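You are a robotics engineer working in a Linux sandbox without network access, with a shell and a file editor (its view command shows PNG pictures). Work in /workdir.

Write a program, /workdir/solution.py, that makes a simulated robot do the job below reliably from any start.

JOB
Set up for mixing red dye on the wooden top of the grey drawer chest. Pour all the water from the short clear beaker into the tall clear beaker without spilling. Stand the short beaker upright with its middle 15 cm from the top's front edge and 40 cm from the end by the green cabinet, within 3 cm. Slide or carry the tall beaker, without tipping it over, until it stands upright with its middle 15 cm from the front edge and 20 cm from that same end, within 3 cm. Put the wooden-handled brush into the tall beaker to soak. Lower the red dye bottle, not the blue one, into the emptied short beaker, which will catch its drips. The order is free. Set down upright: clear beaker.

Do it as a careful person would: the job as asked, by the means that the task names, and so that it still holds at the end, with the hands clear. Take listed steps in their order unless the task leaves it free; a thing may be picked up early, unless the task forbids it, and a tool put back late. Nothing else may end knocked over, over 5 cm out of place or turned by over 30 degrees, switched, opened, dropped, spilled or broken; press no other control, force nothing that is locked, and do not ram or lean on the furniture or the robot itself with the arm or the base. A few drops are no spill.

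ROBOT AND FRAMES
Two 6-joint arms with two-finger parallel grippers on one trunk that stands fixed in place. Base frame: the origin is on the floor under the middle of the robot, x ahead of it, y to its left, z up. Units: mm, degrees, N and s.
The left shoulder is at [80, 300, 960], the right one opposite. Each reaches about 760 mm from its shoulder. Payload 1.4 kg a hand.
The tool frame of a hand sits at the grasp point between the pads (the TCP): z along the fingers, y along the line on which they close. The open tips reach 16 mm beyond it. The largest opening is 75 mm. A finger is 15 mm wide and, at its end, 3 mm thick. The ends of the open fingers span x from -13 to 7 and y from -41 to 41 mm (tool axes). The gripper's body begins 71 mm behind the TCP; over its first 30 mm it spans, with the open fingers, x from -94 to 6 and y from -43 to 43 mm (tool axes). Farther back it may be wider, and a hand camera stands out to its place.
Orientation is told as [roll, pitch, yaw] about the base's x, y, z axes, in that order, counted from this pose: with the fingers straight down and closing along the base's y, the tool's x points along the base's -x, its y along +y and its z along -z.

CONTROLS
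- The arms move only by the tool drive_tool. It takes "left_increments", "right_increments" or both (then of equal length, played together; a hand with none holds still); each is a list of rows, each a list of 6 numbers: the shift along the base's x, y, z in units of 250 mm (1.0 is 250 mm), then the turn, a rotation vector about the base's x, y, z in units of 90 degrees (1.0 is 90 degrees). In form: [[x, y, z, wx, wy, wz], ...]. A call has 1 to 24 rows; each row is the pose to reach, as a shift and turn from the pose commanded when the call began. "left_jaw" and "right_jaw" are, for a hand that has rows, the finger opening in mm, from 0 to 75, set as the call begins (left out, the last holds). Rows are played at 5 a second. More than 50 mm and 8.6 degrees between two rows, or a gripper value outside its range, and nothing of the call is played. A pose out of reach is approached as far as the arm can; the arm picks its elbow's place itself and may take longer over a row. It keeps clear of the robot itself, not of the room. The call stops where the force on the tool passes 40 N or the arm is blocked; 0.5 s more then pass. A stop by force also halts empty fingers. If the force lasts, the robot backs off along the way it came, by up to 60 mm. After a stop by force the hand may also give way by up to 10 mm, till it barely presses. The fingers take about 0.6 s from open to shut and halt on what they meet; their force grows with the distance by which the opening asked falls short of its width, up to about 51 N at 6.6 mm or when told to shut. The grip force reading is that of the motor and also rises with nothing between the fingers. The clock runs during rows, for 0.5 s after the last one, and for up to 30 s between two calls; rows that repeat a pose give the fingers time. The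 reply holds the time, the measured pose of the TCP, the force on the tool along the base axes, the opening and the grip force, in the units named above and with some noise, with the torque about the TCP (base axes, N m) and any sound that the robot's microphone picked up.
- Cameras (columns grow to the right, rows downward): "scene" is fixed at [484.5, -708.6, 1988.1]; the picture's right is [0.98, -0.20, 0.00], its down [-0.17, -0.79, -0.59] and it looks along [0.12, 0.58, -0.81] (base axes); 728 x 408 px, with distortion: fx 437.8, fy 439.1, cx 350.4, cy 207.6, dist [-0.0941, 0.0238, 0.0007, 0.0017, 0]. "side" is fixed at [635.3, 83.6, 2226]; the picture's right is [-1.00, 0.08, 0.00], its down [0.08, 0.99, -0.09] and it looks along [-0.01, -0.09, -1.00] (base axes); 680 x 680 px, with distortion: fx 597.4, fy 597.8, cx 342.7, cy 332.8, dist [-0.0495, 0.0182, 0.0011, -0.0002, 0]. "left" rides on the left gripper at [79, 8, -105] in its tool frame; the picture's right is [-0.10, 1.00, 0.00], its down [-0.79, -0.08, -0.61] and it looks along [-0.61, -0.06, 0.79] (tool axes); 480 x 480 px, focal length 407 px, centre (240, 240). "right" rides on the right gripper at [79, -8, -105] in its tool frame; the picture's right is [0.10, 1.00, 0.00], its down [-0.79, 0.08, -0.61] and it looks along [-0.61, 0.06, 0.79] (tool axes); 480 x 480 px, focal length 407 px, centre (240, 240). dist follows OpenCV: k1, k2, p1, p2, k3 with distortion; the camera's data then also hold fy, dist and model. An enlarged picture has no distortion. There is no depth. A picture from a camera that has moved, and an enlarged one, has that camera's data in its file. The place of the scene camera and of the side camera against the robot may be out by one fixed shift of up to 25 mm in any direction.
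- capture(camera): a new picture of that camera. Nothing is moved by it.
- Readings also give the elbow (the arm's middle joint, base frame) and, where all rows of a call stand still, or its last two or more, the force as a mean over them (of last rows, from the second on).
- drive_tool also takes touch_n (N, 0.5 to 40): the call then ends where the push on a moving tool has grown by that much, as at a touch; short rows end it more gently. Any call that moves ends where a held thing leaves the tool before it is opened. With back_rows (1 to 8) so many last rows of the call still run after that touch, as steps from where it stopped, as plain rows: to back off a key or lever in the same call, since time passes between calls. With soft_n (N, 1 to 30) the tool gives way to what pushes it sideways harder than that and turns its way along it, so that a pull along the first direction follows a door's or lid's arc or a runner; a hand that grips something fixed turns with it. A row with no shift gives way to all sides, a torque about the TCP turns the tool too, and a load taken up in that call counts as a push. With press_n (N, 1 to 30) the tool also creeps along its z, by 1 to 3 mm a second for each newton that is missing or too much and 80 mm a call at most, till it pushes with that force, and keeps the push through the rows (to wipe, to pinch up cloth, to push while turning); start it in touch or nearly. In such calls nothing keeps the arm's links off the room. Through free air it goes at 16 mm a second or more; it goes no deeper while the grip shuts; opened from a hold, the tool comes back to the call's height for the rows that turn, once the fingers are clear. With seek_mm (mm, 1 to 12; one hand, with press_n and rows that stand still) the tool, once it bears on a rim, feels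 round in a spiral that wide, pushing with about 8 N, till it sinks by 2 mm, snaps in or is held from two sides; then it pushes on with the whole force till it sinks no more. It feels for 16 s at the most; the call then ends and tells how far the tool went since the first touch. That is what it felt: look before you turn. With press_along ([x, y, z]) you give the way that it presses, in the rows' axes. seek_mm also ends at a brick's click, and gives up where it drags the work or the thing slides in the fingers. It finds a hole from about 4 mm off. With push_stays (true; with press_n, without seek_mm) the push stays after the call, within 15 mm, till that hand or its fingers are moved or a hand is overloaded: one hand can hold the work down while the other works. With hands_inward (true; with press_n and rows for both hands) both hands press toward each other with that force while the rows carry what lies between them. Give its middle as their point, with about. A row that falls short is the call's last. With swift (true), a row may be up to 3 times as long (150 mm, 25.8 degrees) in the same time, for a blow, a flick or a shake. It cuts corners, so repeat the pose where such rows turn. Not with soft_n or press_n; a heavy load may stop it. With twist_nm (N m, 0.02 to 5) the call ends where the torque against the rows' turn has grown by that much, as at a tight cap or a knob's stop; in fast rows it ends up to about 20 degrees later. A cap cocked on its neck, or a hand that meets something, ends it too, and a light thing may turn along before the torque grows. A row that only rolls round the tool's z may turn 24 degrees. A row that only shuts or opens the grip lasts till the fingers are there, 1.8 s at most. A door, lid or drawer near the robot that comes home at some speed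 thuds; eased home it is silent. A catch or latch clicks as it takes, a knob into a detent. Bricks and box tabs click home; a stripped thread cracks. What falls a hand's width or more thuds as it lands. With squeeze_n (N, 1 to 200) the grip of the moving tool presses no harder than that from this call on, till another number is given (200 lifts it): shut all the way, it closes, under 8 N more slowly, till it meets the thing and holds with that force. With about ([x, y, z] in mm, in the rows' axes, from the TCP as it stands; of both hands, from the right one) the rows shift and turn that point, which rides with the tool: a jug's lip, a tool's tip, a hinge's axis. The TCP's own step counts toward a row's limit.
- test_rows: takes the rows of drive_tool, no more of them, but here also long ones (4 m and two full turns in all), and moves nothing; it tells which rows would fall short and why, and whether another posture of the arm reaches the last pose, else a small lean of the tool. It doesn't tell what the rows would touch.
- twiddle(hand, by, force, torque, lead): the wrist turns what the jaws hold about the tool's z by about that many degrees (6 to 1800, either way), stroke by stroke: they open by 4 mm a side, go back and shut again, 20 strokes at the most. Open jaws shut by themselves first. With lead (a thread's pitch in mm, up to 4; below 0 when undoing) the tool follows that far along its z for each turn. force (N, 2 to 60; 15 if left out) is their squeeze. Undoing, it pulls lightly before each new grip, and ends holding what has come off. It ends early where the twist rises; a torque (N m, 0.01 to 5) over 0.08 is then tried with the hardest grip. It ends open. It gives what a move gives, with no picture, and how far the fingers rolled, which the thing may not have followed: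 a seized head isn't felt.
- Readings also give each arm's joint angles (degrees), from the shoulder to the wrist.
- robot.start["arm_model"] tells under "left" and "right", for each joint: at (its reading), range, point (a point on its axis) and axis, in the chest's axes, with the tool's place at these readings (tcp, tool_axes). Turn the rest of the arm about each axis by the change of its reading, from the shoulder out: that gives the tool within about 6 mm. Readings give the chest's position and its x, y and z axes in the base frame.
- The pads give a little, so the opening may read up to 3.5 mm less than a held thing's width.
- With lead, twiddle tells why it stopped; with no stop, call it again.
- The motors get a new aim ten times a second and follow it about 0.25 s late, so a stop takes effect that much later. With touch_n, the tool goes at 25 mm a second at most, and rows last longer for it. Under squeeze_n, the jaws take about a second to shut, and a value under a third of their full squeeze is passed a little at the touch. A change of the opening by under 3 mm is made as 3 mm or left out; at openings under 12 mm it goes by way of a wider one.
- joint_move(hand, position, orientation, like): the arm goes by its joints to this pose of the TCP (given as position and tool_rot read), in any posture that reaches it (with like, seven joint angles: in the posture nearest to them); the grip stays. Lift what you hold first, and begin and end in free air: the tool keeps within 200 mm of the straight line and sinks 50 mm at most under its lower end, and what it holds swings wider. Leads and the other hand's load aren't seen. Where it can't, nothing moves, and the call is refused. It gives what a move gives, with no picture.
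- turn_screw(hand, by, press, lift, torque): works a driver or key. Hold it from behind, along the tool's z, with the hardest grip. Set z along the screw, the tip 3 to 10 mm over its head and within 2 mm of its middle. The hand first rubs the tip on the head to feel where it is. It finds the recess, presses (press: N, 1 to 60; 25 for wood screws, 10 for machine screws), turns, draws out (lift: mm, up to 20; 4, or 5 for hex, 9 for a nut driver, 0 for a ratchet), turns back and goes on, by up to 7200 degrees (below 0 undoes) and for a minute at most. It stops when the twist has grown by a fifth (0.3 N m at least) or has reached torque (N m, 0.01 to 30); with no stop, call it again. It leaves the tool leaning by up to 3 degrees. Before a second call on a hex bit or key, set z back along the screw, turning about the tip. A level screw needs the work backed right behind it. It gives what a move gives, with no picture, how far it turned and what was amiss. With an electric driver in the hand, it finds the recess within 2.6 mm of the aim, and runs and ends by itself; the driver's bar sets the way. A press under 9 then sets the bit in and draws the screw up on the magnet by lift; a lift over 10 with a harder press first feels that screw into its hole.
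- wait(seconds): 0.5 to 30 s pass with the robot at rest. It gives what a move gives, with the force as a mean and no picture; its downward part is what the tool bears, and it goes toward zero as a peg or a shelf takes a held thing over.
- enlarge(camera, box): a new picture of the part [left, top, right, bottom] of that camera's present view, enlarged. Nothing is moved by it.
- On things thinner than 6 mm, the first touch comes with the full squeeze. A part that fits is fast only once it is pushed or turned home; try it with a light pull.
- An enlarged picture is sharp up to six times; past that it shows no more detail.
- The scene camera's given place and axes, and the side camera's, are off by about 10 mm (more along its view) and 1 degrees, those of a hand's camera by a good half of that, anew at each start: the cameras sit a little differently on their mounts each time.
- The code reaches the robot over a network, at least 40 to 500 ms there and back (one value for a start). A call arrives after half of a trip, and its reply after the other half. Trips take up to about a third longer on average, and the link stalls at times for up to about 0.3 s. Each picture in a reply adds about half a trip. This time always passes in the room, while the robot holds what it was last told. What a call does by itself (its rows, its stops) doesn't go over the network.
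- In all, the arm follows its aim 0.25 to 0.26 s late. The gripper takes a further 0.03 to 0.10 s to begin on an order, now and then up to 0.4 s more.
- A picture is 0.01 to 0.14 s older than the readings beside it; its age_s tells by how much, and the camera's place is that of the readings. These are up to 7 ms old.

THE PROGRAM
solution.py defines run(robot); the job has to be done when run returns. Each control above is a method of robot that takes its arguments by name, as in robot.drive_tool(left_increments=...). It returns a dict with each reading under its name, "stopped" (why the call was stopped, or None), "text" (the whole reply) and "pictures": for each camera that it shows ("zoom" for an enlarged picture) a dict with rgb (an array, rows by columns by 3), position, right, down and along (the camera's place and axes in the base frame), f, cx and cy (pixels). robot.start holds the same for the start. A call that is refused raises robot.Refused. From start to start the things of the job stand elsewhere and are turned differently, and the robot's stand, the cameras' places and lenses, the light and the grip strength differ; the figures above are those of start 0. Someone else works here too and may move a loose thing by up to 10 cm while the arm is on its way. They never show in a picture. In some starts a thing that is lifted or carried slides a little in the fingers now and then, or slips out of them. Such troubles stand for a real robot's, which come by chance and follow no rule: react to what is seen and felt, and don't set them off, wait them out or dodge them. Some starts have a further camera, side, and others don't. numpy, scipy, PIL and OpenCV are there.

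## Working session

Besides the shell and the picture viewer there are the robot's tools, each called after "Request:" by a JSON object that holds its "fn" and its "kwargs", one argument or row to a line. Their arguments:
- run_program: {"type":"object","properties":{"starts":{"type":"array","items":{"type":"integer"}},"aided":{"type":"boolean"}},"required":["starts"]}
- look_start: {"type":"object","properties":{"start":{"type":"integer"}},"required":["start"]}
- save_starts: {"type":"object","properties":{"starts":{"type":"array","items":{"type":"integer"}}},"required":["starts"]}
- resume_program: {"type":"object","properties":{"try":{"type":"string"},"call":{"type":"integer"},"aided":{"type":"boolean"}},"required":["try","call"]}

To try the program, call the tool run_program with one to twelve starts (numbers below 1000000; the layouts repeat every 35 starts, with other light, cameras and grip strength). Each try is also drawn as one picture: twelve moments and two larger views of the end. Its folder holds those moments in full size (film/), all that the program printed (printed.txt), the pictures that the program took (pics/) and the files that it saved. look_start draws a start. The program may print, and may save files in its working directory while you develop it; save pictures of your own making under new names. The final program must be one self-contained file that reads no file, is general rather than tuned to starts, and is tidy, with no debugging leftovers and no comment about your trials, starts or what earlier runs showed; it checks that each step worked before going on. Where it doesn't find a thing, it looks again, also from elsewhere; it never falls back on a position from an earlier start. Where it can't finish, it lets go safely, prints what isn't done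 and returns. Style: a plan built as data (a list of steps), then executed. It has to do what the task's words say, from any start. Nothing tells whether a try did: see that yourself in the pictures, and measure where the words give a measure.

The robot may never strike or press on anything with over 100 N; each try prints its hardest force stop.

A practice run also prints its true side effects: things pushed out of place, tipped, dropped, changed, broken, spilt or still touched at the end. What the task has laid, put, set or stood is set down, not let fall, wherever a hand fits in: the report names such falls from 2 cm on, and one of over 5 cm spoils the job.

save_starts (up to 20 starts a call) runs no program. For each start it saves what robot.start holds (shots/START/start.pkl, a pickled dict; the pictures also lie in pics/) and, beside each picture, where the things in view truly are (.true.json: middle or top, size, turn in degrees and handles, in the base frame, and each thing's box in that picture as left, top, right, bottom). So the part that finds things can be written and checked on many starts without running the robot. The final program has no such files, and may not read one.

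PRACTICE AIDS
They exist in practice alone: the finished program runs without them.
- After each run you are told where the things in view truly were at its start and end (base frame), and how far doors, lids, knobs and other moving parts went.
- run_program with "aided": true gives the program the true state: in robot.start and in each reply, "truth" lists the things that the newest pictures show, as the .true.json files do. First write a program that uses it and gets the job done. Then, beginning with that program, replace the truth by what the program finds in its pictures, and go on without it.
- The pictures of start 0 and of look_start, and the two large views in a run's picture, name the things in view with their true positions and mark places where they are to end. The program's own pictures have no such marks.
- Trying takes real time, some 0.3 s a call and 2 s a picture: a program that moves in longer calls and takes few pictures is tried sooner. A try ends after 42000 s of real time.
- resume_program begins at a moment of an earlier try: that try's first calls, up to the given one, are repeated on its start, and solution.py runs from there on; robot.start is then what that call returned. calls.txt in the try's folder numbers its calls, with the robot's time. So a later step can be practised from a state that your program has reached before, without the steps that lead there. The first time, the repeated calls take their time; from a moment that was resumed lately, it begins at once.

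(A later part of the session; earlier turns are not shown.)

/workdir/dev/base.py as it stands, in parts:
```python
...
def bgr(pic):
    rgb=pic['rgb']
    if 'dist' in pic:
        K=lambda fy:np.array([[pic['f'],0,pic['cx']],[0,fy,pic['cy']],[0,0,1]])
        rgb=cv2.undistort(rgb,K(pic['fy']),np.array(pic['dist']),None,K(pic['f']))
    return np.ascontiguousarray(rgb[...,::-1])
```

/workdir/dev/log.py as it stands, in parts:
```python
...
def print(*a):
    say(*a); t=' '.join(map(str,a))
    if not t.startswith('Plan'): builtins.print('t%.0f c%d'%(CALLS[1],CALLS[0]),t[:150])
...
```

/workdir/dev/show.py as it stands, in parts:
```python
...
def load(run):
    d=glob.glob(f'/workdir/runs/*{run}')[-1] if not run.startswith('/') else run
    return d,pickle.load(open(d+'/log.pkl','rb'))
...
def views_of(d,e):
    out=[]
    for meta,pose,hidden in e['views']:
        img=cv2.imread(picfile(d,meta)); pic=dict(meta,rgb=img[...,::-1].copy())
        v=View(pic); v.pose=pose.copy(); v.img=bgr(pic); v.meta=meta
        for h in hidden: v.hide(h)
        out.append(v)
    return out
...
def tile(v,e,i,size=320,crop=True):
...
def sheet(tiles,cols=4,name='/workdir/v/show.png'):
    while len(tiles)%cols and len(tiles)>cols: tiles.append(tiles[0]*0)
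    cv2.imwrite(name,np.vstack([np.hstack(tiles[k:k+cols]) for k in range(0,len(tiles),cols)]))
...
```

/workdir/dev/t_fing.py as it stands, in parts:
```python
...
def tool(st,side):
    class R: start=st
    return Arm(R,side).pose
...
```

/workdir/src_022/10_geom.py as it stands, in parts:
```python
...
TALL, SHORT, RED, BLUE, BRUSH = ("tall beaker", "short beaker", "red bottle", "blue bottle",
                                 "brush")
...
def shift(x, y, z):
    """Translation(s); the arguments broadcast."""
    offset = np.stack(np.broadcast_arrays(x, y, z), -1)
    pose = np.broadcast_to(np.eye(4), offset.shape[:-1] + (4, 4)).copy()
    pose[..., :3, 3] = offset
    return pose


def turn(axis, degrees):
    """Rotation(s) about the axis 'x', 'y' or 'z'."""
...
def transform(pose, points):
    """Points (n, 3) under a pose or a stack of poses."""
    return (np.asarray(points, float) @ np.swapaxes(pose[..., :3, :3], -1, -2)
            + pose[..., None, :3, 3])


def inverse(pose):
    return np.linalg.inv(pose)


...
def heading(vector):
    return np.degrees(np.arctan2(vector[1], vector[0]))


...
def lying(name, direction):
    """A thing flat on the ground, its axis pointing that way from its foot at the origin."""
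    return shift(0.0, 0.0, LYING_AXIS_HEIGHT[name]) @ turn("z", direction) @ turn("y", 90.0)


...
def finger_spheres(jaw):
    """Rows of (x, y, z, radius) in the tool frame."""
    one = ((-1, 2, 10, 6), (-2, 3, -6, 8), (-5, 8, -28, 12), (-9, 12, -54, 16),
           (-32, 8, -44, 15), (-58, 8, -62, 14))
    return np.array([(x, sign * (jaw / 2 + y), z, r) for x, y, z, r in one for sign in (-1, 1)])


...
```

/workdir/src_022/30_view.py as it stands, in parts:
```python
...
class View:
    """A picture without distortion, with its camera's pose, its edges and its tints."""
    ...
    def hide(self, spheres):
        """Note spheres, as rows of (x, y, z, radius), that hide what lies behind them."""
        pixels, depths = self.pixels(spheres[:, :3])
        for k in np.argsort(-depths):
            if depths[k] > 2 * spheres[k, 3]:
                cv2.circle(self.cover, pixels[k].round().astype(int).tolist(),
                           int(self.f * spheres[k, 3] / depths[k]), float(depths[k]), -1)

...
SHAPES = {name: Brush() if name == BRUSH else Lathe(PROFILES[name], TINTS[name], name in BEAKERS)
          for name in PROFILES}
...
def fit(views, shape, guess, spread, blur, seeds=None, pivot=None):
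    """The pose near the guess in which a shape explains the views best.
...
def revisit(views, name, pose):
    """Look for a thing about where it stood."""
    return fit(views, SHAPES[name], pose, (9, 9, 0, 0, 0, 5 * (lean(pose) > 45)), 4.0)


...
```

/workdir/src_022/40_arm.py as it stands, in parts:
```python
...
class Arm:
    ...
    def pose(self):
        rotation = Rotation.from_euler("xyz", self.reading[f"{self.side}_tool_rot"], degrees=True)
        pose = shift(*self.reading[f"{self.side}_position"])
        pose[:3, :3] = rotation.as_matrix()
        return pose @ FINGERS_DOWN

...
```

Request:
{"fn": "run_program", "kwargs": {
  "starts": [407,401,403,404,405],
  "aided": true
}}

```text
start 407: the program ran to its end; ended at 427 s after 273 calls; force stops 0; side effects: none; picture: runs/023_start407/film.png
truly, at the start (base frame, mm): rinse beaker middle [632.0, -106.0, 970.0], turned -1.0 degrees; measuring beaker middle [603.0, -226.0, 995.0], turned -164.0 degrees; pattern chest top top [685.0, -227.0, 920.0], turned -85.0 degrees; cement brush middle [414.0, -161.0, 928.0], turned -96.0 degrees; dye bottle middle [644.0, 141.0, 985.0], turned -105.0 degrees; pattern chest size thirty-five drawer middle [577.0, -237.0, 799.0], slid to 0.0 (shut 0.0, open 437.0); pattern chest size thirty-six drawer middle [577.0, -237.0, 692.0], slid to 0.0 (shut 0.0, open 437.0); findings cabinet laces drawer middle [654.0, 688.0, 981.0], slid to 0.0 (shut 0.0, open 250.0); pattern chest size thirty-seven drawer middle [577.0, -237.0, 585.0], slid to 0.0 (shut 0.0, open 437.0); findings cabinet elastics drawer middle [654.0, 688.0, 781.0], slid to 0.0 (shut 0.0, open 250.0)
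truly, at the end (base frame, mm): rinse beaker middle [507.0, -112.0, 970.0], turned 5.0 degrees; measuring beaker middle [485.0, 86.0, 995.0], turned -118.0 degrees; pattern chest top top [685.0, -227.0, 920.0], turned -85.0 degrees; cement brush middle [491.0, 94.0, 1018.0], turned -127.0 degrees; dye bottle middle [511.0, -114.0, 989.0], turned -139.0 degrees; pattern chest size thirty-five drawer middle [577.0, -237.0, 799.0], slid to 0.0 (shut 0.0, open 437.0); counter pattern middle [571.0, -611.0, 921.0], turned -85.0 degrees
truly, parts that move: pattern chest size thirty-five drawer slides from 0 (shut) to 437 (open) mm: 0 at the start, 0 to 0 on the way, 0 at the end; pattern chest size thirty-six drawer slides from 0 (shut) to 437 (open) mm: 0 at the start, 0 to 0 on the way, 0 at the end; findings cabinet laces drawer slides from 0 (shut) to 250 (open) mm: 0 at the start, 0 to 0 on the way, 0 at the end; pattern chest size thirty-seven drawer slides from 0 (shut) to 437 (open) mm: 0 at the start, 0 to 0 on the way, 0 at the end; findings cabinet elastics drawer slides from 0 (shut) to 250 (open) mm: 0 at the start, 0 to 0 on the way, 0 at the end; findings cabinet bobbins drawer slides from 0 (shut) to 250 (open) mm: 0 at the start, 0 to 0 on the way, 0 at the end
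t427 c273 All is done.
t427 c273 END {'tall ': [195.0, 149.0], 'short': [401.0, 152.0], 'blue ': [168.0, 432.0], 'red b': [404.0, 155.0], 'brush': [195.0, 149.0]} [273, 427.1]

start 401: the program ran to its end; ended at 676 s after 328 calls; force stops 0; side effects: none; picture: runs/023_start401/film.png
truly, at the start (base frame, mm): rinse beaker middle [568.0, 70.0, 970.0], turned 95.0 degrees; measuring beaker middle [544.0, -116.0, 995.0], turned 75.0 degrees; pattern chest top top [667.0, -61.0, 920.0], turned -85.0 degrees; cement brush middle [366.0, 148.0, 928.0], turned 106.0 degrees; dye bottle middle [475.0, 141.0, 985.0], turned -168.0 degrees; counter pattern middle [500.0, -378.0, 921.0], turned -85.0 degrees; pattern chest size thirty-five drawer middle [559.0, -71.0, 799.0], slid to 0.0 (shut 0.0, open 437.0); pattern chest size thirty-six drawer middle [559.0, -71.0, 692.0], slid to 0.0 (shut 0.0, open 437.0)
truly, at the end (base frame, mm): rinse beaker middle [486.0, 58.0, 970.0], turned 103.0 degrees; measuring beaker middle [465.0, 258.0, 995.0], turned 122.0 degrees; pattern chest top top [667.0, -61.0, 920.0], turned -85.0 degrees; cement brush middle [474.0, 268.0, 1018.0], turned -15.0 degrees; dye bottle middle [484.0, 54.0, 989.0], turned 176.0 degrees; counter pattern middle [500.0, -377.0, 921.0], turned -85.0 degrees; dye bottle middle [691.0, 383.0, 985.0], turned 95.0 degrees; pattern chest size thirty-five drawer middle [559.0, -71.0, 799.0], slid to 0.0 (shut 0.0, open 437.0)
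truly, parts that move: pattern chest size thirty-five drawer slides from 0 (shut) to 437 (open) mm: 0 at the start, 0 to 0 on the way, 0 at the end; pattern chest size thirty-six drawer slides from 0 (shut) to 437 (open) mm: 0 at the start, 0 to 0 on the way, 0 at the end; pattern chest size thirty-seven drawer slides from 0 (shut) to 437 (open) mm: 0 at the start, 0 to 0 on the way, 0 at the end
t68 c27 Setback: stopped in row 2 (left hand): the held thing left the tool; the commanded pose is now the measured one
t270 c119 Setback: the tall beaker did not end at its place
t674 c328 All is done.
t674 c328 END {'short': [397.0, 151.0], 'tall ': [196.0, 148.0], 'red b': [397.0, 151.0], 'blue ': [90.0, 387.0], 'brush': [196.0, 148.0]} [328, 674.2]

start 403: the program ran to its end; ended at 551 s after 346 calls; force stops 0; side effects: none; picture: runs/023_start403/film.png
truly, at the start (base frame, mm): rinse beaker middle [600.0, -27.0, 970.0], turned -148.0 degrees; measuring beaker middle [651.0, -305.0, 995.0], turned 2.0 degrees; pattern chest top top [665.0, -94.0, 920.0], turned -88.0 degrees; cement brush middle [429.0, -90.0, 928.0], turned 173.0 degrees; dye bottle middle [680.0, 287.0, 985.0], turned -149.0 degrees; counter pattern middle [529.0, -458.0, 921.0], turned -88.0 degrees; pattern chest size thirty-five drawer middle [558.0, -97.0, 799.0], slid to 0.0 (shut 0.0, open 437.0); pattern chest size thirty-six drawer middle [558.0, -97.0, 692.0], slid to 0.0 (shut 0.0, open 437.0)
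truly, at the end (base frame, mm): rinse beaker middle [495.0, 32.0, 970.0], turned -136.0 degrees; measuring beaker middle [483.0, 228.0, 995.0], turned 79.0 degrees; pattern chest top top [665.0, -94.0, 920.0], turned -88.0 degrees; cement brush middle [491.0, 225.0, 1018.0], turned 157.0 degrees; dye bottle middle [498.0, 28.0, 989.0], turned -162.0 degrees; counter pattern middle [529.0, -458.0, 921.0], turned -88.0 degrees; pattern chest size thirty-five drawer middle [558.0, -97.0, 799.0], slid to 0.0 (shut 0.0, open 437.0)
truly, parts that move: pattern chest size thirty-five drawer slides from 0 (shut) to 437 (open) mm: 0 at the start, 0 to 0 on the way, 0 at the end; pattern chest size thirty-six drawer slides from 0 (shut) to 437 (open) mm: 0 at the start, 0 to 0 on the way, 0 at the end; pattern chest size thirty-seven drawer slides from 0 (shut) to 437 (open) mm: 0 at the start, 0 to 0 on the way, 0 at the end
t403 c252 Setback: the brush met the rim of the tall beaker
t550 c346 All is done.
t550 c346 END {'short': [399.0, 155.0], 'tall ': [201.0, 150.0], 'red b': [399.0, 155.0], 'blue ': [149.0, 430.0], 'brush': [201.0, 150.0]} [346, 550.3]

start 404: the program ran to its end; ended at 481 s after 281 calls; force stops 0; side effects: none; picture: runs/023_start404/film.png
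truly, at the start (base frame, mm): rinse beaker middle [509.0, -544.0, 970.0], turned 34.0 degrees; measuring beaker middle [392.0, -699.0, 995.0], turned -52.0 degrees; pattern chest top top [497.0, -658.0, 920.0], turned -132.0 degrees; cement brush middle [456.0, -322.0, 928.0], turned -132.0 degrees; dye bottle middle [695.0, -522.0, 985.0], turned -115.0 degrees; pattern chest size thirty-five drawer middle [416.0, -586.0, 799.0], slid to 0.0 (shut 0.0, open 437.0); vamp pattern middle [577.0, -479.0, 780.0], turned -139.0 degrees; pattern chest size thirty-six drawer middle [416.0, -586.0, 692.0], slid to 0.0 (shut 0.0, open 437.0)
truly, at the end (base frame, mm): rinse beaker middle [471.0, -450.0, 970.0], turned 46.0 degrees; measuring beaker middle [597.0, -300.0, 995.0], turned -7.0 degrees; pattern chest top top [497.0, -658.0, 920.0], turned -132.0 degrees; cement brush middle [602.0, -303.0, 1018.0], turned 144.0 degrees; dye bottle middle [476.0, -450.0, 989.0], turned -129.0 degrees; pattern chest size thirty-five drawer middle [416.0, -586.0, 799.0], slid to 0.0 (shut 0.0, open 437.0)
truly, parts that move: pattern chest size thirty-five drawer slides from 0 (shut) to 437 (open) mm: 0 at the start, 0 to 0 on the way, 0 at the end; pattern chest size thirty-six drawer slides from 0 (shut) to 437 (open) mm: 0 at the start, 0 to 0 on the way, 0 at the end; pattern chest size thirty-seven drawer slides from 0 (shut) to 437 (open) mm: 0 at the start, 0 to 0 on the way, 0 at the end
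t480 c281 All is done.
t480 c281 END {'short': [394.0, 161.0], 'tall ': [198.0, 153.0], 'red b': [394.0, 161.0], 'blue ': [158.0, 429.0], 'brush': [198.0, 153.0]} [281, 480.4]

start 405: the program ran to its end; ended at 474 s after 268 calls; force stops 0; side effects: none; picture: runs/023_start405/film.png
truly, at the start (base frame, mm): rinse beaker middle [607.0, 241.0, 970.0], turned 178.0 degrees; measuring beaker middle [706.0, 36.0, 995.0], turned 140.0 degrees; pattern chest top top [847.0, 163.0, 920.0], turned -51.0 degrees; cement brush middle [434.0, 220.0, 928.0], turned -71.0 degrees; dye bottle middle [612.0, 443.0, 985.0], turned -54.0 degrees; dye bottle middle [626.0, 549.0, 985.0], turned 129.0 degrees
truly, at the end (base frame, mm): rinse beaker middle [637.0, 160.0, 970.0], turned 166.0 degrees; measuring beaker middle [516.0, 313.0, 995.0], turned 133.0 degrees; pattern chest top top [847.0, 163.0, 920.0], turned -51.0 degrees; cement brush middle [541.0, 312.0, 1017.0], turned -179.0 degrees; dye bottle middle [638.0, 155.0, 989.0], turned -63.0 degrees; dye bottle middle [626.0, 549.0, 985.0], turned 129.0 degrees
truly, parts that move: pattern chest size thirty-five drawer slides from 0 (shut) to 437 (open) mm: 0 at the start, 0 to 0 on the way, 0 at the end; pattern chest size thirty-six drawer slides from 0 (shut) to 437 (open) mm: 0 at the start, 0 to 0 on the way, 0 at the end; pattern chest size thirty-seven drawer slides from 0 (shut) to 437 (open) mm: 0 at the start, 0 to 0 on the way, 0 at the end
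t59 c30 Setback: the fingers missed the tall beaker
t473 c268 All is done.
t473 c268 END {'tall ': [207.0, 154.0], 'short': [401.0, 155.0], 'red b': [401.0, 155.0], 'blue ': [90.0, 389.0], 'brush': [207.0, 154.0]} [268, 473.4]
```

```bash
cd /workdir; head -48 runs/023_start407/log.txt | cut -c1-140; grep "brush\|blue" runs/023_start407/log.txt | grep -v Plan| awk '{printf "%s;",$0}' | sed 's/  */ /g' | cut -c1-3500; echo; grep -v "^      \|handle" runs/023_start407/log.txt | tail -34 | cut -c1-140
```

```text
   !! [1, 2.2] None ['left hand out of reach, approached as far as the arm can: row 8 (row 8: joint 4 at its end (1 is at the shoulder); sho
    0 tie_to_fingers fingers m 0.69/2.00 [-5.4, -6.7, 6.0, 0.3, -0.0, -0.0]
    1 tie_to_fingers fingers m 0.90/2.00 [2.0, 2.4, 5.2, -0.3, 0.1, 0.2]
    2 find_top top m 0.81/0.85 [69.8, -246.5, 18.4, -0.1, 0.4, 4.4]
    3 find_top top m 0.81/0.85 [0.2, -0.3, -0.4, -0.0, -0.0, 0.0]
    4 find_top top m 0.78/1.00 [76.7, -233.2, 11.3, -0.6, -0.4, 4.9]
    5 find_top top m 0.78/1.00 [-0.2, 0.5, -0.1, -0.2, -0.1, -0.0]
  realign [0. 0. 0.]
      6 search tall  0.50/2.00 d577
      7 search short 0.53/1.75 d497
      8 search blue  0.37/2.00 d457
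      9 search red b 0.36/2.00 d346
      10 search brush 0.60/2.00 d435
Plan: pour the water and stand the short beaker at its place; put the red bottle into the short beaker; stand the tall beaker at its place; 
== pour the water and stand the short beaker at its place: right pitch 52 cost 25
      11 confirm tall  0.52/2.00 d0
      12 confirm short 0.47/2.00 d1
      13 confirm blue  0.37/2.00 d0
      14 confirm red b 0.36/2.00 d0
      15 confirm brush 0.61/1.40 d1
    16 sight short beaker m 0.74/0.80 [20.3, 5.9, -8.8, 2.8, 1.5, -0.0]
  realign [22.8  1.4 -1.6]
== pour the water and stand the short beaker at its place: right pitch 55 cost 30
  settle right t44 c18 [623, -82, 1049] err [1, 1, 1, 0, 0, 0] lead [2, 0, -5, 0, 1, 0] w 38.1
    17 sight short beaker m 0.78/0.39 [-5.9, 4.9, -3.6, -0.0, 0.4, 0.0]
  settle right t51 c24 [624, -73, 1004] err [1, 0, -4, 0, 0, 0] lead [0, 1, 7, 0, -1, 0] w 38.1
  set_jaw right t53 c25 [624, -73, 1006] err [1, 0, -2, 0, 0, 0] lead [0, 0, 0, 0, 0, 0] w 8.3
    18 check_hold short beaker m 0.78/0.50 [-1.7, 0.4, 4.8, 0.1, 0.1, -0.4]
  hold: lean 3.5 w 8.3 tcp in thing [-2.3 35.4 88.1] err [1, 0, -2, 0, 0, 0]
  realign [-0.  -0.  -0.6]
  settle right t56 c28 [623, -73, 1019] err [-1, 0, 0, 0, 0, 0] lead [6, 2, 11, 1, -2, 0] w 8.3
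    19 check_hold short beaker m 0.78/0.49 [-2.0, -0.9, -0.6, -0.3, -0.2, -0.5]
  hold: lean 3.4 w 8.3 tcp in thing [-0.  35.4 88.9] err [-1, 0, 0, 0, 0, 0]
    20 find_load short beaker m 0.74/0.78 [4.9, 4.6, 1.0, -1.1, -1.7, 1.0]
    21 find_load short beaker m 0.82/0.57 [10.5, -7.7, 3.9, -3.5, -4.8, -0.7]
      22 confirm tall  0.61/1.21 d3
      23 confirm blue  0.52/0.75 d2
      24 confirm red b 0.32/1.76 d13
      25 confirm brush 0.60/1.12 d9
  realign [-5.3 -0.4 -0. ]
  load: lean 1.2 level -2.3
  settle right t62 c33 [614, -63, 1020] err [-1, 1, -1, 0, 0, 0] lead [5, 2, 24, 1, -4, 0] w 8.0
  settle right t66 c36 [582, -86, 1096] err [-1, -1, 1, 0, 0, 0] lead [1, -2, 18, 1, -2, 0] w 8.0
    26 check_hold short beaker m 0.74/0.51 [-2.4, 2.2, -2.1, 2.1, 2.1, -0.3]
  hold: lean 3.4 w 8.0 tcp in thing [ 0.9 34.5 89.5] err [-1, -1, 1, 0, 0, 0]
    27 find_load short beaker m 0.55/0.74 [-2.5, 4.3, -0.4, -0.8, -0.6, 0.1]
    28 find_load short beaker m 0.55/0.74 [-2.5, 3.7, -1.4, -0.6, -1.0, -0.7]
    29 find_load short beaker m 0.82/0.58 [3.2, -7.0, 4.3, -4.2, -1.4, 5.1]
 8 search blue 0.37/2.00 d457; 10 search brush 0.60/2.00 d435; 13 confirm blue 0.37/2.00 d0; 15 confirm brush 0.61/1.40 d1; 23 confirm blue 0.52/0.75 d2; 25 confirm brush 0.60/1.12 d9; 31 confirm blue 0.23/0.72 d16; 33 confirm brush 0.69/1.24 d10; 39 confirm blue 0.00/0.00 d0; 41 confirm brush 0.51/1.35 d5; 49 confirm blue 0.94/0.07 d1; 51 confirm brush 0.72/0.99 d6; 54 locate blue 0.38/2.00 d2; 58 locate brush 0.58/2.00 d3; 61 confirm blue 0.37/2.00 d0; 63 confirm brush 0.59/1.84 d1; 74 confirm blue 0.35/2.00 d12; 75 confirm brush 0.85/0.01 d10; 85 confirm blue 0.00/0.00 d9; 86 confirm brush 0.59/1.88 d1; 88 locate blue 0.36/2.00 d2; 93 locate brush 0.59/2.00 d2; 106 confirm blue 0.38/2.00 d12; 107 confirm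 brush 0.57/1.84 d1; 114 confirm blue 0.00/0.00 d0; 115 confirm brush 0.50/1.39 d1; 121 confirm blue 0.33/1.62 d12; 122 confirm brush 0.50/1.33 d2; 124 locate blue 0.39/2.00 d13; 129 locate brush 0.58/2.00 d3;== put the brush into the tall beaker: right pitch 85 cost 17; 142 confirm blue 0.38/2.00 d0; 143 confirm brush 0.53/1.15 d4; 144 sight brush m 0.76/1.00 [0.2, 1.0, -3.8, -0.6, 1.2, -3.5];== put the brush into the tall beaker: right pitch 90 cost 14; 145 sight brush m 0.92/0.10 [-4.4, 2.5, 0.8, -0.1, -0.0, -1.7]; 146 find_load brush m 0.79/0.93 [10.8, -7.1, 6.6, -4.6, 0.5, 3.7]; 148 confirm blue 0.00/0.00 d0; 149 find_load brush m 0.64/0.98 [-1.9, 15.9, -0.2, 3.5, -4.0, 4.2]; 150 find_load brush m 0.63/0.97 [-4.4, 9.1, -6.2, 4.1, -4.6, 2.4]; 151 find_load brush m 0.52/0.43 [5.4, 5.8, -2.8, 4.2, -3.7, -0.3]; 152 find_load brush m 0.38/0.76 [13.9, 11.5, -1.5, 6.2, -8.6, -1.7]; 154 confirm blue 0.36/2.00 d13; 157 locate blue 0.37/2.00 d2;END {'tall ': [195.0, 149.0], 'short': [401.0, 152.0], 'blue ': [168.0, 432.0], 'red b': [404.0, 155.0], 'brush': [195.0, 149.0]} [273, 427.1];

    144 sight brush m 0.76/1.00 [0.2, 1.0, -3.8, -0.6, 1.2, -3.5]
  realign [ 4.8  0.6 -4.8]
== put the brush into the tall beaker: right pitch 90 cost 14
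  settle right t335 c212 [415, -91, 969] err [1, 0, -2, 0, 0, 0] lead [0, -1, -2, -1, -1, 0] w 43.8
    145 sight brush m 0.92/0.10 [-4.4, 2.5, 0.8, -0.1, -0.0, -1.7]
  settle right t342 c218 [418, -89, 940] err [-2, 1, 10, 0, 0, 0] lead [2, -3, -14, -2, 1, -1] w 43.8
  set_jaw right t344 c219 [420, -91, 937] err [1, 0, 6, 0, 0, 0] lead [0, 0, 0, 0, 0, 0] w 17.0
  hold: lean 91.1 w 17.0 tcp in thing [ -7.   0. 167.] err [1, 0, 6, 0, 0, 0]
  realign [0. 0. 7.]
  settle right t347 c221 [421, -91, 961] err [2, 0, -1, 0, 0, 0] lead [-1, 2, 7, 1, -1, 0] w 17.0
  hold: lean 91.5 w 17.0 tcp in thing [ -7.   0. 167.] err [2, 0, -1, 0, 0, 0]
    146 find_load brush m 0.79/0.93 [10.8, -7.1, 6.6, -4.6, 0.5, 3.7]
  realign [-6.   6.1 -0.8]
  load: lean 96.0 level 1.4
  settle right t354 c225 [384, -44, 1073] err [1, -1, 0, 0, 0, 0] lead [-2, 2, 12, 1, -3, -1] w 17.0
  settle right t359 c227 [446, 56, 1276] err [0, 0, 4, 0, -1, 0] lead [-2, 3, 13, 1, -1, -2] w 17.0
  settle right t362 c229 [480, 89, 1265] err [0, 1, 1, 0, 0, 0] lead [-1, 4, 9, 1, -1, -1] w 17.0
  hold: lean 0.1 w 17.0 tcp in thing [ -7.  -0. 167.] err [0, 1, 1, 0, 0, 0]
    149 find_load brush m 0.64/0.98 [-1.9, 15.9, -0.2, 3.5, -4.0, 4.2]
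    150 find_load brush m 0.63/0.97 [-4.4, 9.1, -6.2, 4.1, -4.6, 2.4]
    151 find_load brush m 0.52/0.43 [5.4, 5.8, -2.8, 4.2, -3.7, -0.3]
    152 find_load brush m 0.38/0.76 [13.9, 11.5, -1.5, 6.2, -8.6, -1.7]
  realign [ 5.2 -8.9  1.6]
  load: lean 5.2 level 3.1
  settle right t366 c232 [484, 80, 1264] err [-1, 1, -1, 0, 0, 0] lead [-1, 4, 9, 1, -1, -1] w 17.0
  sink 171->-3 right t393 c253 [485, 82, 1091] err [0, 3, 16, 1, -2, 0] lead [-1, 4, 9, 1, -1, -1] w 17.0
  set_jaw right t394 c254 [485, 81, 1089] err [0, 2, 15, 1, -2, 0] lead [-1, 4, 9, 1, -1, -1] w 44.2
  settle right t398 c256 [462, 60, 1098] err [0, -2, -4, -1, 0, 0] lead [-3, -1, 8, 1, -1, -1] w 44.2
  realign [-0.  -0.  -3.1]
    160 find_inside neck m 0.49/2.00 [-0.2, 13.3, 1.0, 0.0, 0.0, 0.0]
  realign [0. 0. 0.]
  realign [0. 0. 0.]
All is done.
END {'tall ': [195.0, 149.0], 'short': [401.0, 152.0], 'blue ': [168.0, 432.0], 'red b': [404.0, 155.0], 'brush': [195.0, 149.0]} [273, 427.
```

```bash
cd /workdir/dev; cat > t_agree.py <<'E'
from show import *
N={TALL:'measuring beaker',SHORT:'rinse beaker',RED:'dye bottle',BRUSH:'cement brush'}
for d in sorted(sum((glob.glob('/workdir/runs/%s'%a) for a in sys.argv[1:]),[])):
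    _,L=load(d); first={}
    for e in L:
        if e['who']=='search' and len(e['views'])==2 and e['match']>.3: first.setdefault(e['name'],e)
    V=views_of(d,first[TALL]); top=first[TALL]['top']; T=[t for m,_,_ in first[TALL]['views'] for t in m['truth']]
    tt=[t for t in T if t['name']=='pattern chest top'][0]; TOP=shift(*tt['top'])@turn('z',tt['yaw'])@shift(-530.,-320.,0.)
    tops=[e for e in L if e['name']=='top']
    print(d[-12:],'top',*['%.2f/%.2f'%(e['match'],e['share']) for e in tops[1::2]],'joint',*['%.2f'%e['match'] for e in first.values()])
    for v in V:
        line='     '
        for n,e in first.items():
            s=revisit([v],n,e['pose']); p=transform(inverse(top)@s.pose,[SHAPES[n].middle])[0]
            c=[transform(inverse(TOP),[t['centre']])[0] for t in T if t['name']==N.get(n,'dye bottle')]
            err=min((p-x for x in c),key=np.linalg.norm) if c else np.full(3,99)
            line+=' %s %.2f (%s)'%(n[:3],s.match,'%3.0f,%3.0f'%tuple(err[:2]) if np.linalg.norm(err)<45 else '   -   ')
        print(line,flush=True)
E
export OMP_NUM_THREADS=1 OPENBLAS_NUM_THREADS=1; (python3 t_agree.py '018*' '023*' > /tmp/n1.txt 2>&1 & python3 t_agree.py '019*' > /tmp/n2.txt 2>&1; wait); cat /tmp/n1.txt /tmp/n2.txt
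```

```text
018_start101 top 0.79/0.91 0.79/1.00 joint 0.69 0.69 0.51 0.44 0.69
      sho 0.68 ( -2, -2) tal 0.69 ( -4, -2) blu 0.51 (   -   ) red 0.46 ( -2, -6) bru 0.68 ( -1, -4)
      sho 0.73 ( -1, -1) tal 0.76 (  0, -0) blu 0.51 (   -   ) red 0.43 ( -0, -5) bru 0.74 (  2, -3)
/018_start73 top 0.76/1.00 0.85/1.00 joint 0.61 0.55 0.49 0.47 0.53
      sho 0.74 (  5,  1) tal 0.60 (  6,  2) blu 0.58 (   -   ) red 0.56 (  4, -0) bru 0.57 (  8,  7)
      sho 0.63 ( -2,  2) tal 0.69 ( -1,  3) blu 0.44 (   -   ) red 0.45 ( -2,  1) bru 0.62 (  2,  5)
/018_start77 top 0.88/1.00 0.81/0.96 joint 0.71 0.68 0.50 0.46 0.66
      sho 0.76 (  2,  2) tal 0.64 (  1, -2) red 0.57 (  0,  3) blu 0.53 (   -   ) bru 0.63 ( -2, -1)
      sho 0.67 (  0,  1) tal 0.75 (  0, -1) red 0.45 ( -0,  4) blu 0.40 (   -   ) bru 0.70 ( -2, -1)
/018_start80 top 0.80/1.00 0.82/1.00 joint 0.61 0.63 0.45 0.49 0.60
      sho 0.67 (  5, -0) tal 0.57 (  5,  1) blu 0.54 (   -   ) red 0.53 (  6, -2) bru 0.55 (  0, -0)
      sho 0.66 ( -0,  2) tal 0.72 ( -0,  2) blu 0.45 (   -   ) red 0.47 ( -0,  3) bru 0.70 ( -0, -1)
/018_start82 top 0.81/0.80 0.83/1.00 joint 0.71 0.68 0.51 0.41 0.68
      tal 0.77 (  1, -0) sho 0.70 (  0,  2) red 0.54 ( -2,  3) blu 0.46 (   -   ) bru 0.69 ( -3, -1)
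      tal 0.70 ( -1,  1) sho 0.67 ( -1,  3) red 0.50 ( -2,  4) blu 0.39 (   -   ) bru 0.69 ( -5, -0)
/018_start86 top 0.81/1.00 0.85/1.00 joint 0.58 0.58 0.47 0.40 0.56
      sho 0.65 (  6, -2) tal 0.60 (  7, -1) red 0.70 (  8, -1) blu 0.43 (  2, -2) bru 0.51 (  4, -1)
      sho 0.73 ( -2,  1) tal 0.73 ( -2, -0) red 0.43 ( -2,  1) blu 0.46 ( -2,  2) bru 0.71 ( -2,  1)
/018_start89 top 0.83/1.00 0.81/0.95 joint 0.67 0.63 0.55 0.49 0.58
      tal 0.72 ( -2,  4) sho 0.69 ( -3,  3) red 0.59 (  0,  1) blu 0.55 (   -   ) bru 0.59 ( -3,  9)
      tal 0.73 (  1,  0) sho 0.68 (  1, -0) red 0.55 ( -0, -1) blu 0.49 (   -   ) bru 0.66 ( -1, -2)
/018_start90 top 0.80/1.00 0.86/1.00 joint 0.65 0.60 0.49 0.44 0.54
      sho 0.65 (  4, -3) tal 0.66 (  6, -1) red 0.64 (  5, -5) blu 0.48 (  2, -5) bru 0.52 (  7,  3)
      sho 0.70 (  0, -1) tal 0.69 (  1,  1) red 0.51 ( -1, -1) blu 0.49 ( -2, -2) bru 0.60 (  2,  3)
/018_start92 top 0.76/0.84 0.86/1.00 joint 0.68 0.68 0.53 0.46 0.65
      tal 0.71 (  2,  1) sho 0.63 (  2,  2) red 0.54 (  1,  1) blu 0.43 (   -   ) bru 0.63 ( -1, -3)
      tal 0.69 ( -1,  1) sho 0.70 ( -1,  3) red 0.52 ( -1,  3) blu 0.51 (   -   ) bru 0.72 ( -3, -1)
/018_start95 top 0.83/0.94 0.83/1.00 joint 0.74 0.70 0.48 0.51 0.65
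      sho 0.78 (  0,  1) tal 0.69 (  1,  1) blu 0.57 ( -2,  1) red 0.54 ( -1, -0) bru 0.63 ( -0, -2)
      sho 0.74 (  3,  2) tal 0.76 (  4,  1) blu 0.42 (  1,  3) red 0.41 (  2,  3) bru 0.69 ( -1, -0)
/018_start96 top 0.84/0.81 0.84/0.96 joint 0.72 0.68 0.55 0.49 0.60
      sho 0.73 ( -0,  4) tal 0.75 (  2,  2) red 0.67 (  1,  4) blu 0.63 (   -   ) bru 0.64 ( -8,  0)
      sho 0.72 ( -1,  3) tal 0.68 ( -0, -0) red 0.48 ( -2,  4) blu 0.42 (   -   ) bru 0.66 ( -5, -2)
/018_start99 top 0.85/0.91 0.85/1.00 joint 0.70 0.68 0.53 0.48 0.67
      sho 0.73 ( -0, -1) tal 0.72 ( -0,  0) red 0.60 ( -0, -2) blu 0.61 (   -   ) bru 0.66 ( -1, -4)
      sho 0.70 (  0,  1) tal 0.67 (  0,  2) red 0.50 ( -0,  1) blu 0.42 (   -   ) bru 0.70 ( -2, -4)
023_start401 top 0.86/0.94 0.82/1.00 joint 0.67 0.70 0.57 0.48 0.59
      sho 0.68 (  1,  1) tal 0.70 (  3, -0) red 0.73 (  3, -1) blu 0.54 ( -3,  4) bru 0.54 (  2, -0)
      sho 0.69 (  3,  1) tal 0.69 (  5,  1) red 0.49 (  4,  2) blu 0.51 (  3,  3) bru 0.67 (  1,  0)
023_start403 top 0.84/0.95 0.83/0.98 joint 0.71 0.59 0.54 0.52 0.64
      sho 0.75 ( -1,  0) tal 0.62 (  1,  1) red 0.70 ( -2, -4) blu 0.59 (   -   ) bru 0.69 ( -4, -1)
      sho 0.72 (  1,  2) tal 0.62 (  3,  3) red 0.51 (  0,  0) blu 0.51 (   -   ) bru 0.69 (  0,  1)
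023_start404 top 0.83/1.00 0.86/0.99 joint 0.64 0.63 0.49 0.44 0.60
      sho 0.61 (  7, -1) tal 0.58 (  7,  0) red 0.62 (  8, -4) blu 0.41 (   -   ) bru 0.60 (  3,  7)
      sho 0.77 (  1,  1) tal 0.70 (  1,  0) red 0.49 (  0, -2) blu 0.55 (   -   ) bru 0.67 ( -1, -2)
023_start405 top 0.86/0.87 0.81/1.00 joint 0.70 0.63 0.46 0.48 0.61
      tal 0.75 (  0,  0) sho 0.71 ( -1, -2) red 0.54 ( -2, -3) blu 0.43 ( -0, -7) bru 0.60 (  2, -4)
      tal 0.74 (  4,  1) sho 0.62 (  3, -2) red 0.49 (  1, -1) blu 0.45 ( -1, -2) bru 0.65 (  2, -7)
023_start407 top 0.81/0.85 0.78/1.00 joint 0.50 0.53 0.37 0.36 0.60
      tal 0.65 ( -4,  0) sho 0.67 ( -4,  2) blu 0.52 (   -   ) red 0.60 ( -7,  0) bru 0.62 ( -5, -3)
      tal 0.64 (  6,  2) sho 0.70 (  5,  5) blu 0.38 (   -   ) red 0.41 (  4,  6) bru 0.73 (  1, -1)
019_start101 top 0.79/0.91 0.79/1.00 joint 0.68 0.68 0.51 0.44 0.69
      sho 0.67 ( -2, -3) tal 0.69 ( -4, -2) blu 0.51 (   -   ) red 0.45 ( -2, -6) bru 0.67 ( -1, -3)
      sho 0.73 ( -1, -1) tal 0.76 (  0,  0) blu 0.52 (   -   ) red 0.42 ( -1, -5) bru 0.73 (  2, -3)
/019_start71 top 0.82/1.00 0.84/1.00 joint 0.68 0.66 0.49 0.46 0.55
      sho 0.69 (  0,  1) tal 0.63 (  3,  2) blu 0.54 (   -   ) red 0.51 ( -2,  0) bru 0.48 ( -1, -9)
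      sho 0.69 ( -2,  2) tal 0.67 ( -0,  3) blu 0.44 (   -   ) red 0.42 ( -2,  0) bru 0.76 ( -1, -1)
/019_start75 top 0.83/0.92 0.81/1.00 joint 0.68 0.71 0.57 0.50 0.63
      sho 0.69 ( -2, -1) tal 0.67 ( -2,  0) red 0.67 ( -4, -4) blu 0.59 (   -   ) bru 0.62 ( -4, -2)
      sho 0.67 ( -2, -1) tal 0.67 ( -1,  2) red 0.53 ( -3, -2) blu 0.40 (   -   ) bru 0.67 ( -2, -1)
/019_start77 top 0.88/1.00 0.81/0.96 joint 0.71 0.68 0.50 0.45 0.66
      sho 0.76 (  2,  2) tal 0.64 (  1, -2) red 0.57 (  1,  3) blu 0.53 (   -   ) bru 0.63 ( -2, -1)
      sho 0.67 ( -0,  1) tal 0.74 (  0, -0) red 0.44 ( -0,  4) blu 0.41 (   -   ) bru 0.70 ( -3, -1)
/019_start78 top 0.83/1.00 0.79/0.89 joint 0.69 0.65 0.49 0.46 0.64
      tal 0.75 (  2,  3) sho 0.67 ( -0,  2) red 0.51 (  3,  2) blu 0.50 (   -   ) bru 0.63 ( -1, -3)
      tal 0.70 (  1, -0) sho 0.67 (  1,  0) red 0.50 (  0,  0) blu 0.45 (   -   ) bru 0.70 ( -1, -5)
/019_start83 top 0.80/0.85 0.84/1.00 joint 0.68 0.63 0.49 0.34 0.61
      tal 0.73 ( -2, -3) sho 0.68 ( -1, -4) red 0.54 ( -2, -3) blu 0.42 (   -   ) bru 0.58 ( -3, -5)
      tal 0.72 ( -1, -0) sho 0.69 ( -3, -1) red 0.50 ( -1, -0) blu 0.40 (   -   ) bru 0.68 ( -3, -6)
/019_start86 top 0.81/1.00 0.86/1.00 joint 0.59 0.58 0.47 0.39 0.56
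      sho 0.65 (  6, -3) tal 0.60 (  7, -0) red 0.70 (  8, -2) blu 0.43 (  2, -2) bru 0.51 (  4, -1)
      sho 0.74 ( -2,  1) tal 0.72 ( -2,  0) red 0.43 ( -2,  1) blu 0.47 ( -1,  2) bru 0.71 ( -2,  0)
/019_start87 top 0.81/1.00 0.84/0.94 joint 0.70 0.63 0.46 0.37 0.59
      tal 0.77 ( -3, -2) sho 0.77 ( -3, -2) red 0.59 ( -3, -3) blu 0.47 (   -   ) bru 0.67 ( -3, -3)
      tal 0.74 (  2,  0) sho 0.73 (  2,  2) red 0.45 (  1,  1) blu 0.38 (   -   ) bru 0.61 (  2, -3)
/019_start88 top 0.76/0.78 0.85/1.00 joint 0.61 0.58 0.39 0.36 0.60
      sho 0.68 ( -3, -4) tal 0.75 ( -3, -4) red 0.39 ( -5, -5) blu 0.39 (   -   ) bru 0.60 ( -3, -2)
      sho 0.72 ( -2,  1) tal 0.65 ( -0,  1) red 0.58 ( -1,  0) blu 0.49 (   -   ) bru 0.66 ( -5,  1)
/019_start90 top 0.80/1.00 0.86/1.00 joint 0.64 0.60 0.48 0.44 0.54
      sho 0.65 (  5, -3) tal 0.65 (  7, -1) red 0.64 (  5, -6) blu 0.50 (  4, -6) bru 0.54 (  5,  3)
      sho 0.70 (  1, -1) tal 0.69 (  2,  1) red 0.51 ( -1, -1) blu 0.49 ( -2, -2) bru 0.60 (  2,  3)
/019_start96 top 0.84/0.81 0.84/0.96 joint 0.71 0.68 0.54 0.48 0.59
      sho 0.72 ( -0,  4) tal 0.75 (  2,  2) red 0.66 (  0,  4) blu 0.61 (   -   ) bru 0.61 ( -8, -0)
      sho 0.72 ( -1,  3) tal 0.68 ( -1, -0) red 0.48 ( -3,  3) blu 0.41 (   -   ) bru 0.66 ( -6, -3)
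/019_start97 top 0.79/0.99 0.78/1.00 joint 0.69 0.66 0.60 0.46 0.59
      tal 0.68 ( -0,  0) sho 0.66 ( -1,  2) red 0.73 (  0,  3) blu 0.55 (   -   ) bru 0.56 ( -5, -5)
      tal 0.72 (  2,  1) sho 0.66 (  1,  1) red 0.48 ( -0,  4) blu 0.36 (   -   ) bru 0.67 ( -3, -1)
```

```bash
cd /workdir/dev; cat > t_407.py <<'E'
from show import *
d='/workdir/runs/022_start407/pics/'
_,L=load('023_start407'); fing=[e for e in L if e['name']=='fingers'][1]; mount0=fing['views'][0][1]; mount=inverse(fing['pose'])@mount0
def view(n):
    m=json.load(open(d+n+'.json')); pic=dict(m,rgb=cv2.imread(d+n+'.png')[...,::-1].copy()); v=View(pic); v.img=bgr(pic); v.meta=dict(cam='right',call=0)
    v.tool=v.pose@inverse(mount0); v.pose=v.tool@mount; f=finger_spheres(44.); v.hide(np.column_stack([transform(v.tool,f[:,:3]),f[:,3]])); return v
def br(x,y,yaw): return shift(x,y,920.)@lying(BRUSH,yaw+180.)@shift(0.,0.,-94.)
g=br(414.,-161.,-96.); tiles=[]
for n,spread in(('318_right',10),('321_right',4)):
    v=view(n); print(n,v.tool[:3,3].round(),'z',v.tool[:3,2].round(2),'y',v.tool[:3,1].round(2))
    turns = np.full(3, 0.8 + spread / 12) * (1, 1, 3)
    for k in(1,1.8):
        s=fit([v],SHAPES[BRUSH],g,k*np.array((spread, spread, min(spread, 8), *turns)),2.5+k*spread/4)
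        print(k,round(s.match,2),round(s.in_sight,2),transform(s.pose,[(0,0,94),(0,0,167)]).round().tolist(),heading(s.pose[:,2]))
        tiles.append(tile(v,dict(name=BRUSH,pose=s.pose,guess=g,who='sight',match=s.match),0,480))
        if k==1: keep=s.pose
    g=keep
sheet(tiles,2)
E
python3 t_407.py
```

```text
318_right [ 376. -198. 1044.] z [ 0.26 -0.11 -0.96] y [-0.96  0.11 -0.27]
1 0.76 0.88 [[413.0, -166.0, 927.0], [425.0, -94.0, 924.0]] 80.64250868612623
1.8 0.73 0.87 [[412.0, -166.0, 933.0], [424.0, -94.0, 932.0]] 80.57881531801463
321_right [413. -93. 969.] z [ 0.33 -0.07 -0.94] y [-0.93  0.14 -0.34]
1 0.43 0.1 [[407.0, -164.0, 924.0], [423.0, -92.0, 922.0]] 77.79853142969357
1.8 0.45 0.12 [[410.0, -154.0, 922.0], [426.0, -82.0, 920.0]] 76.95046570365484
```

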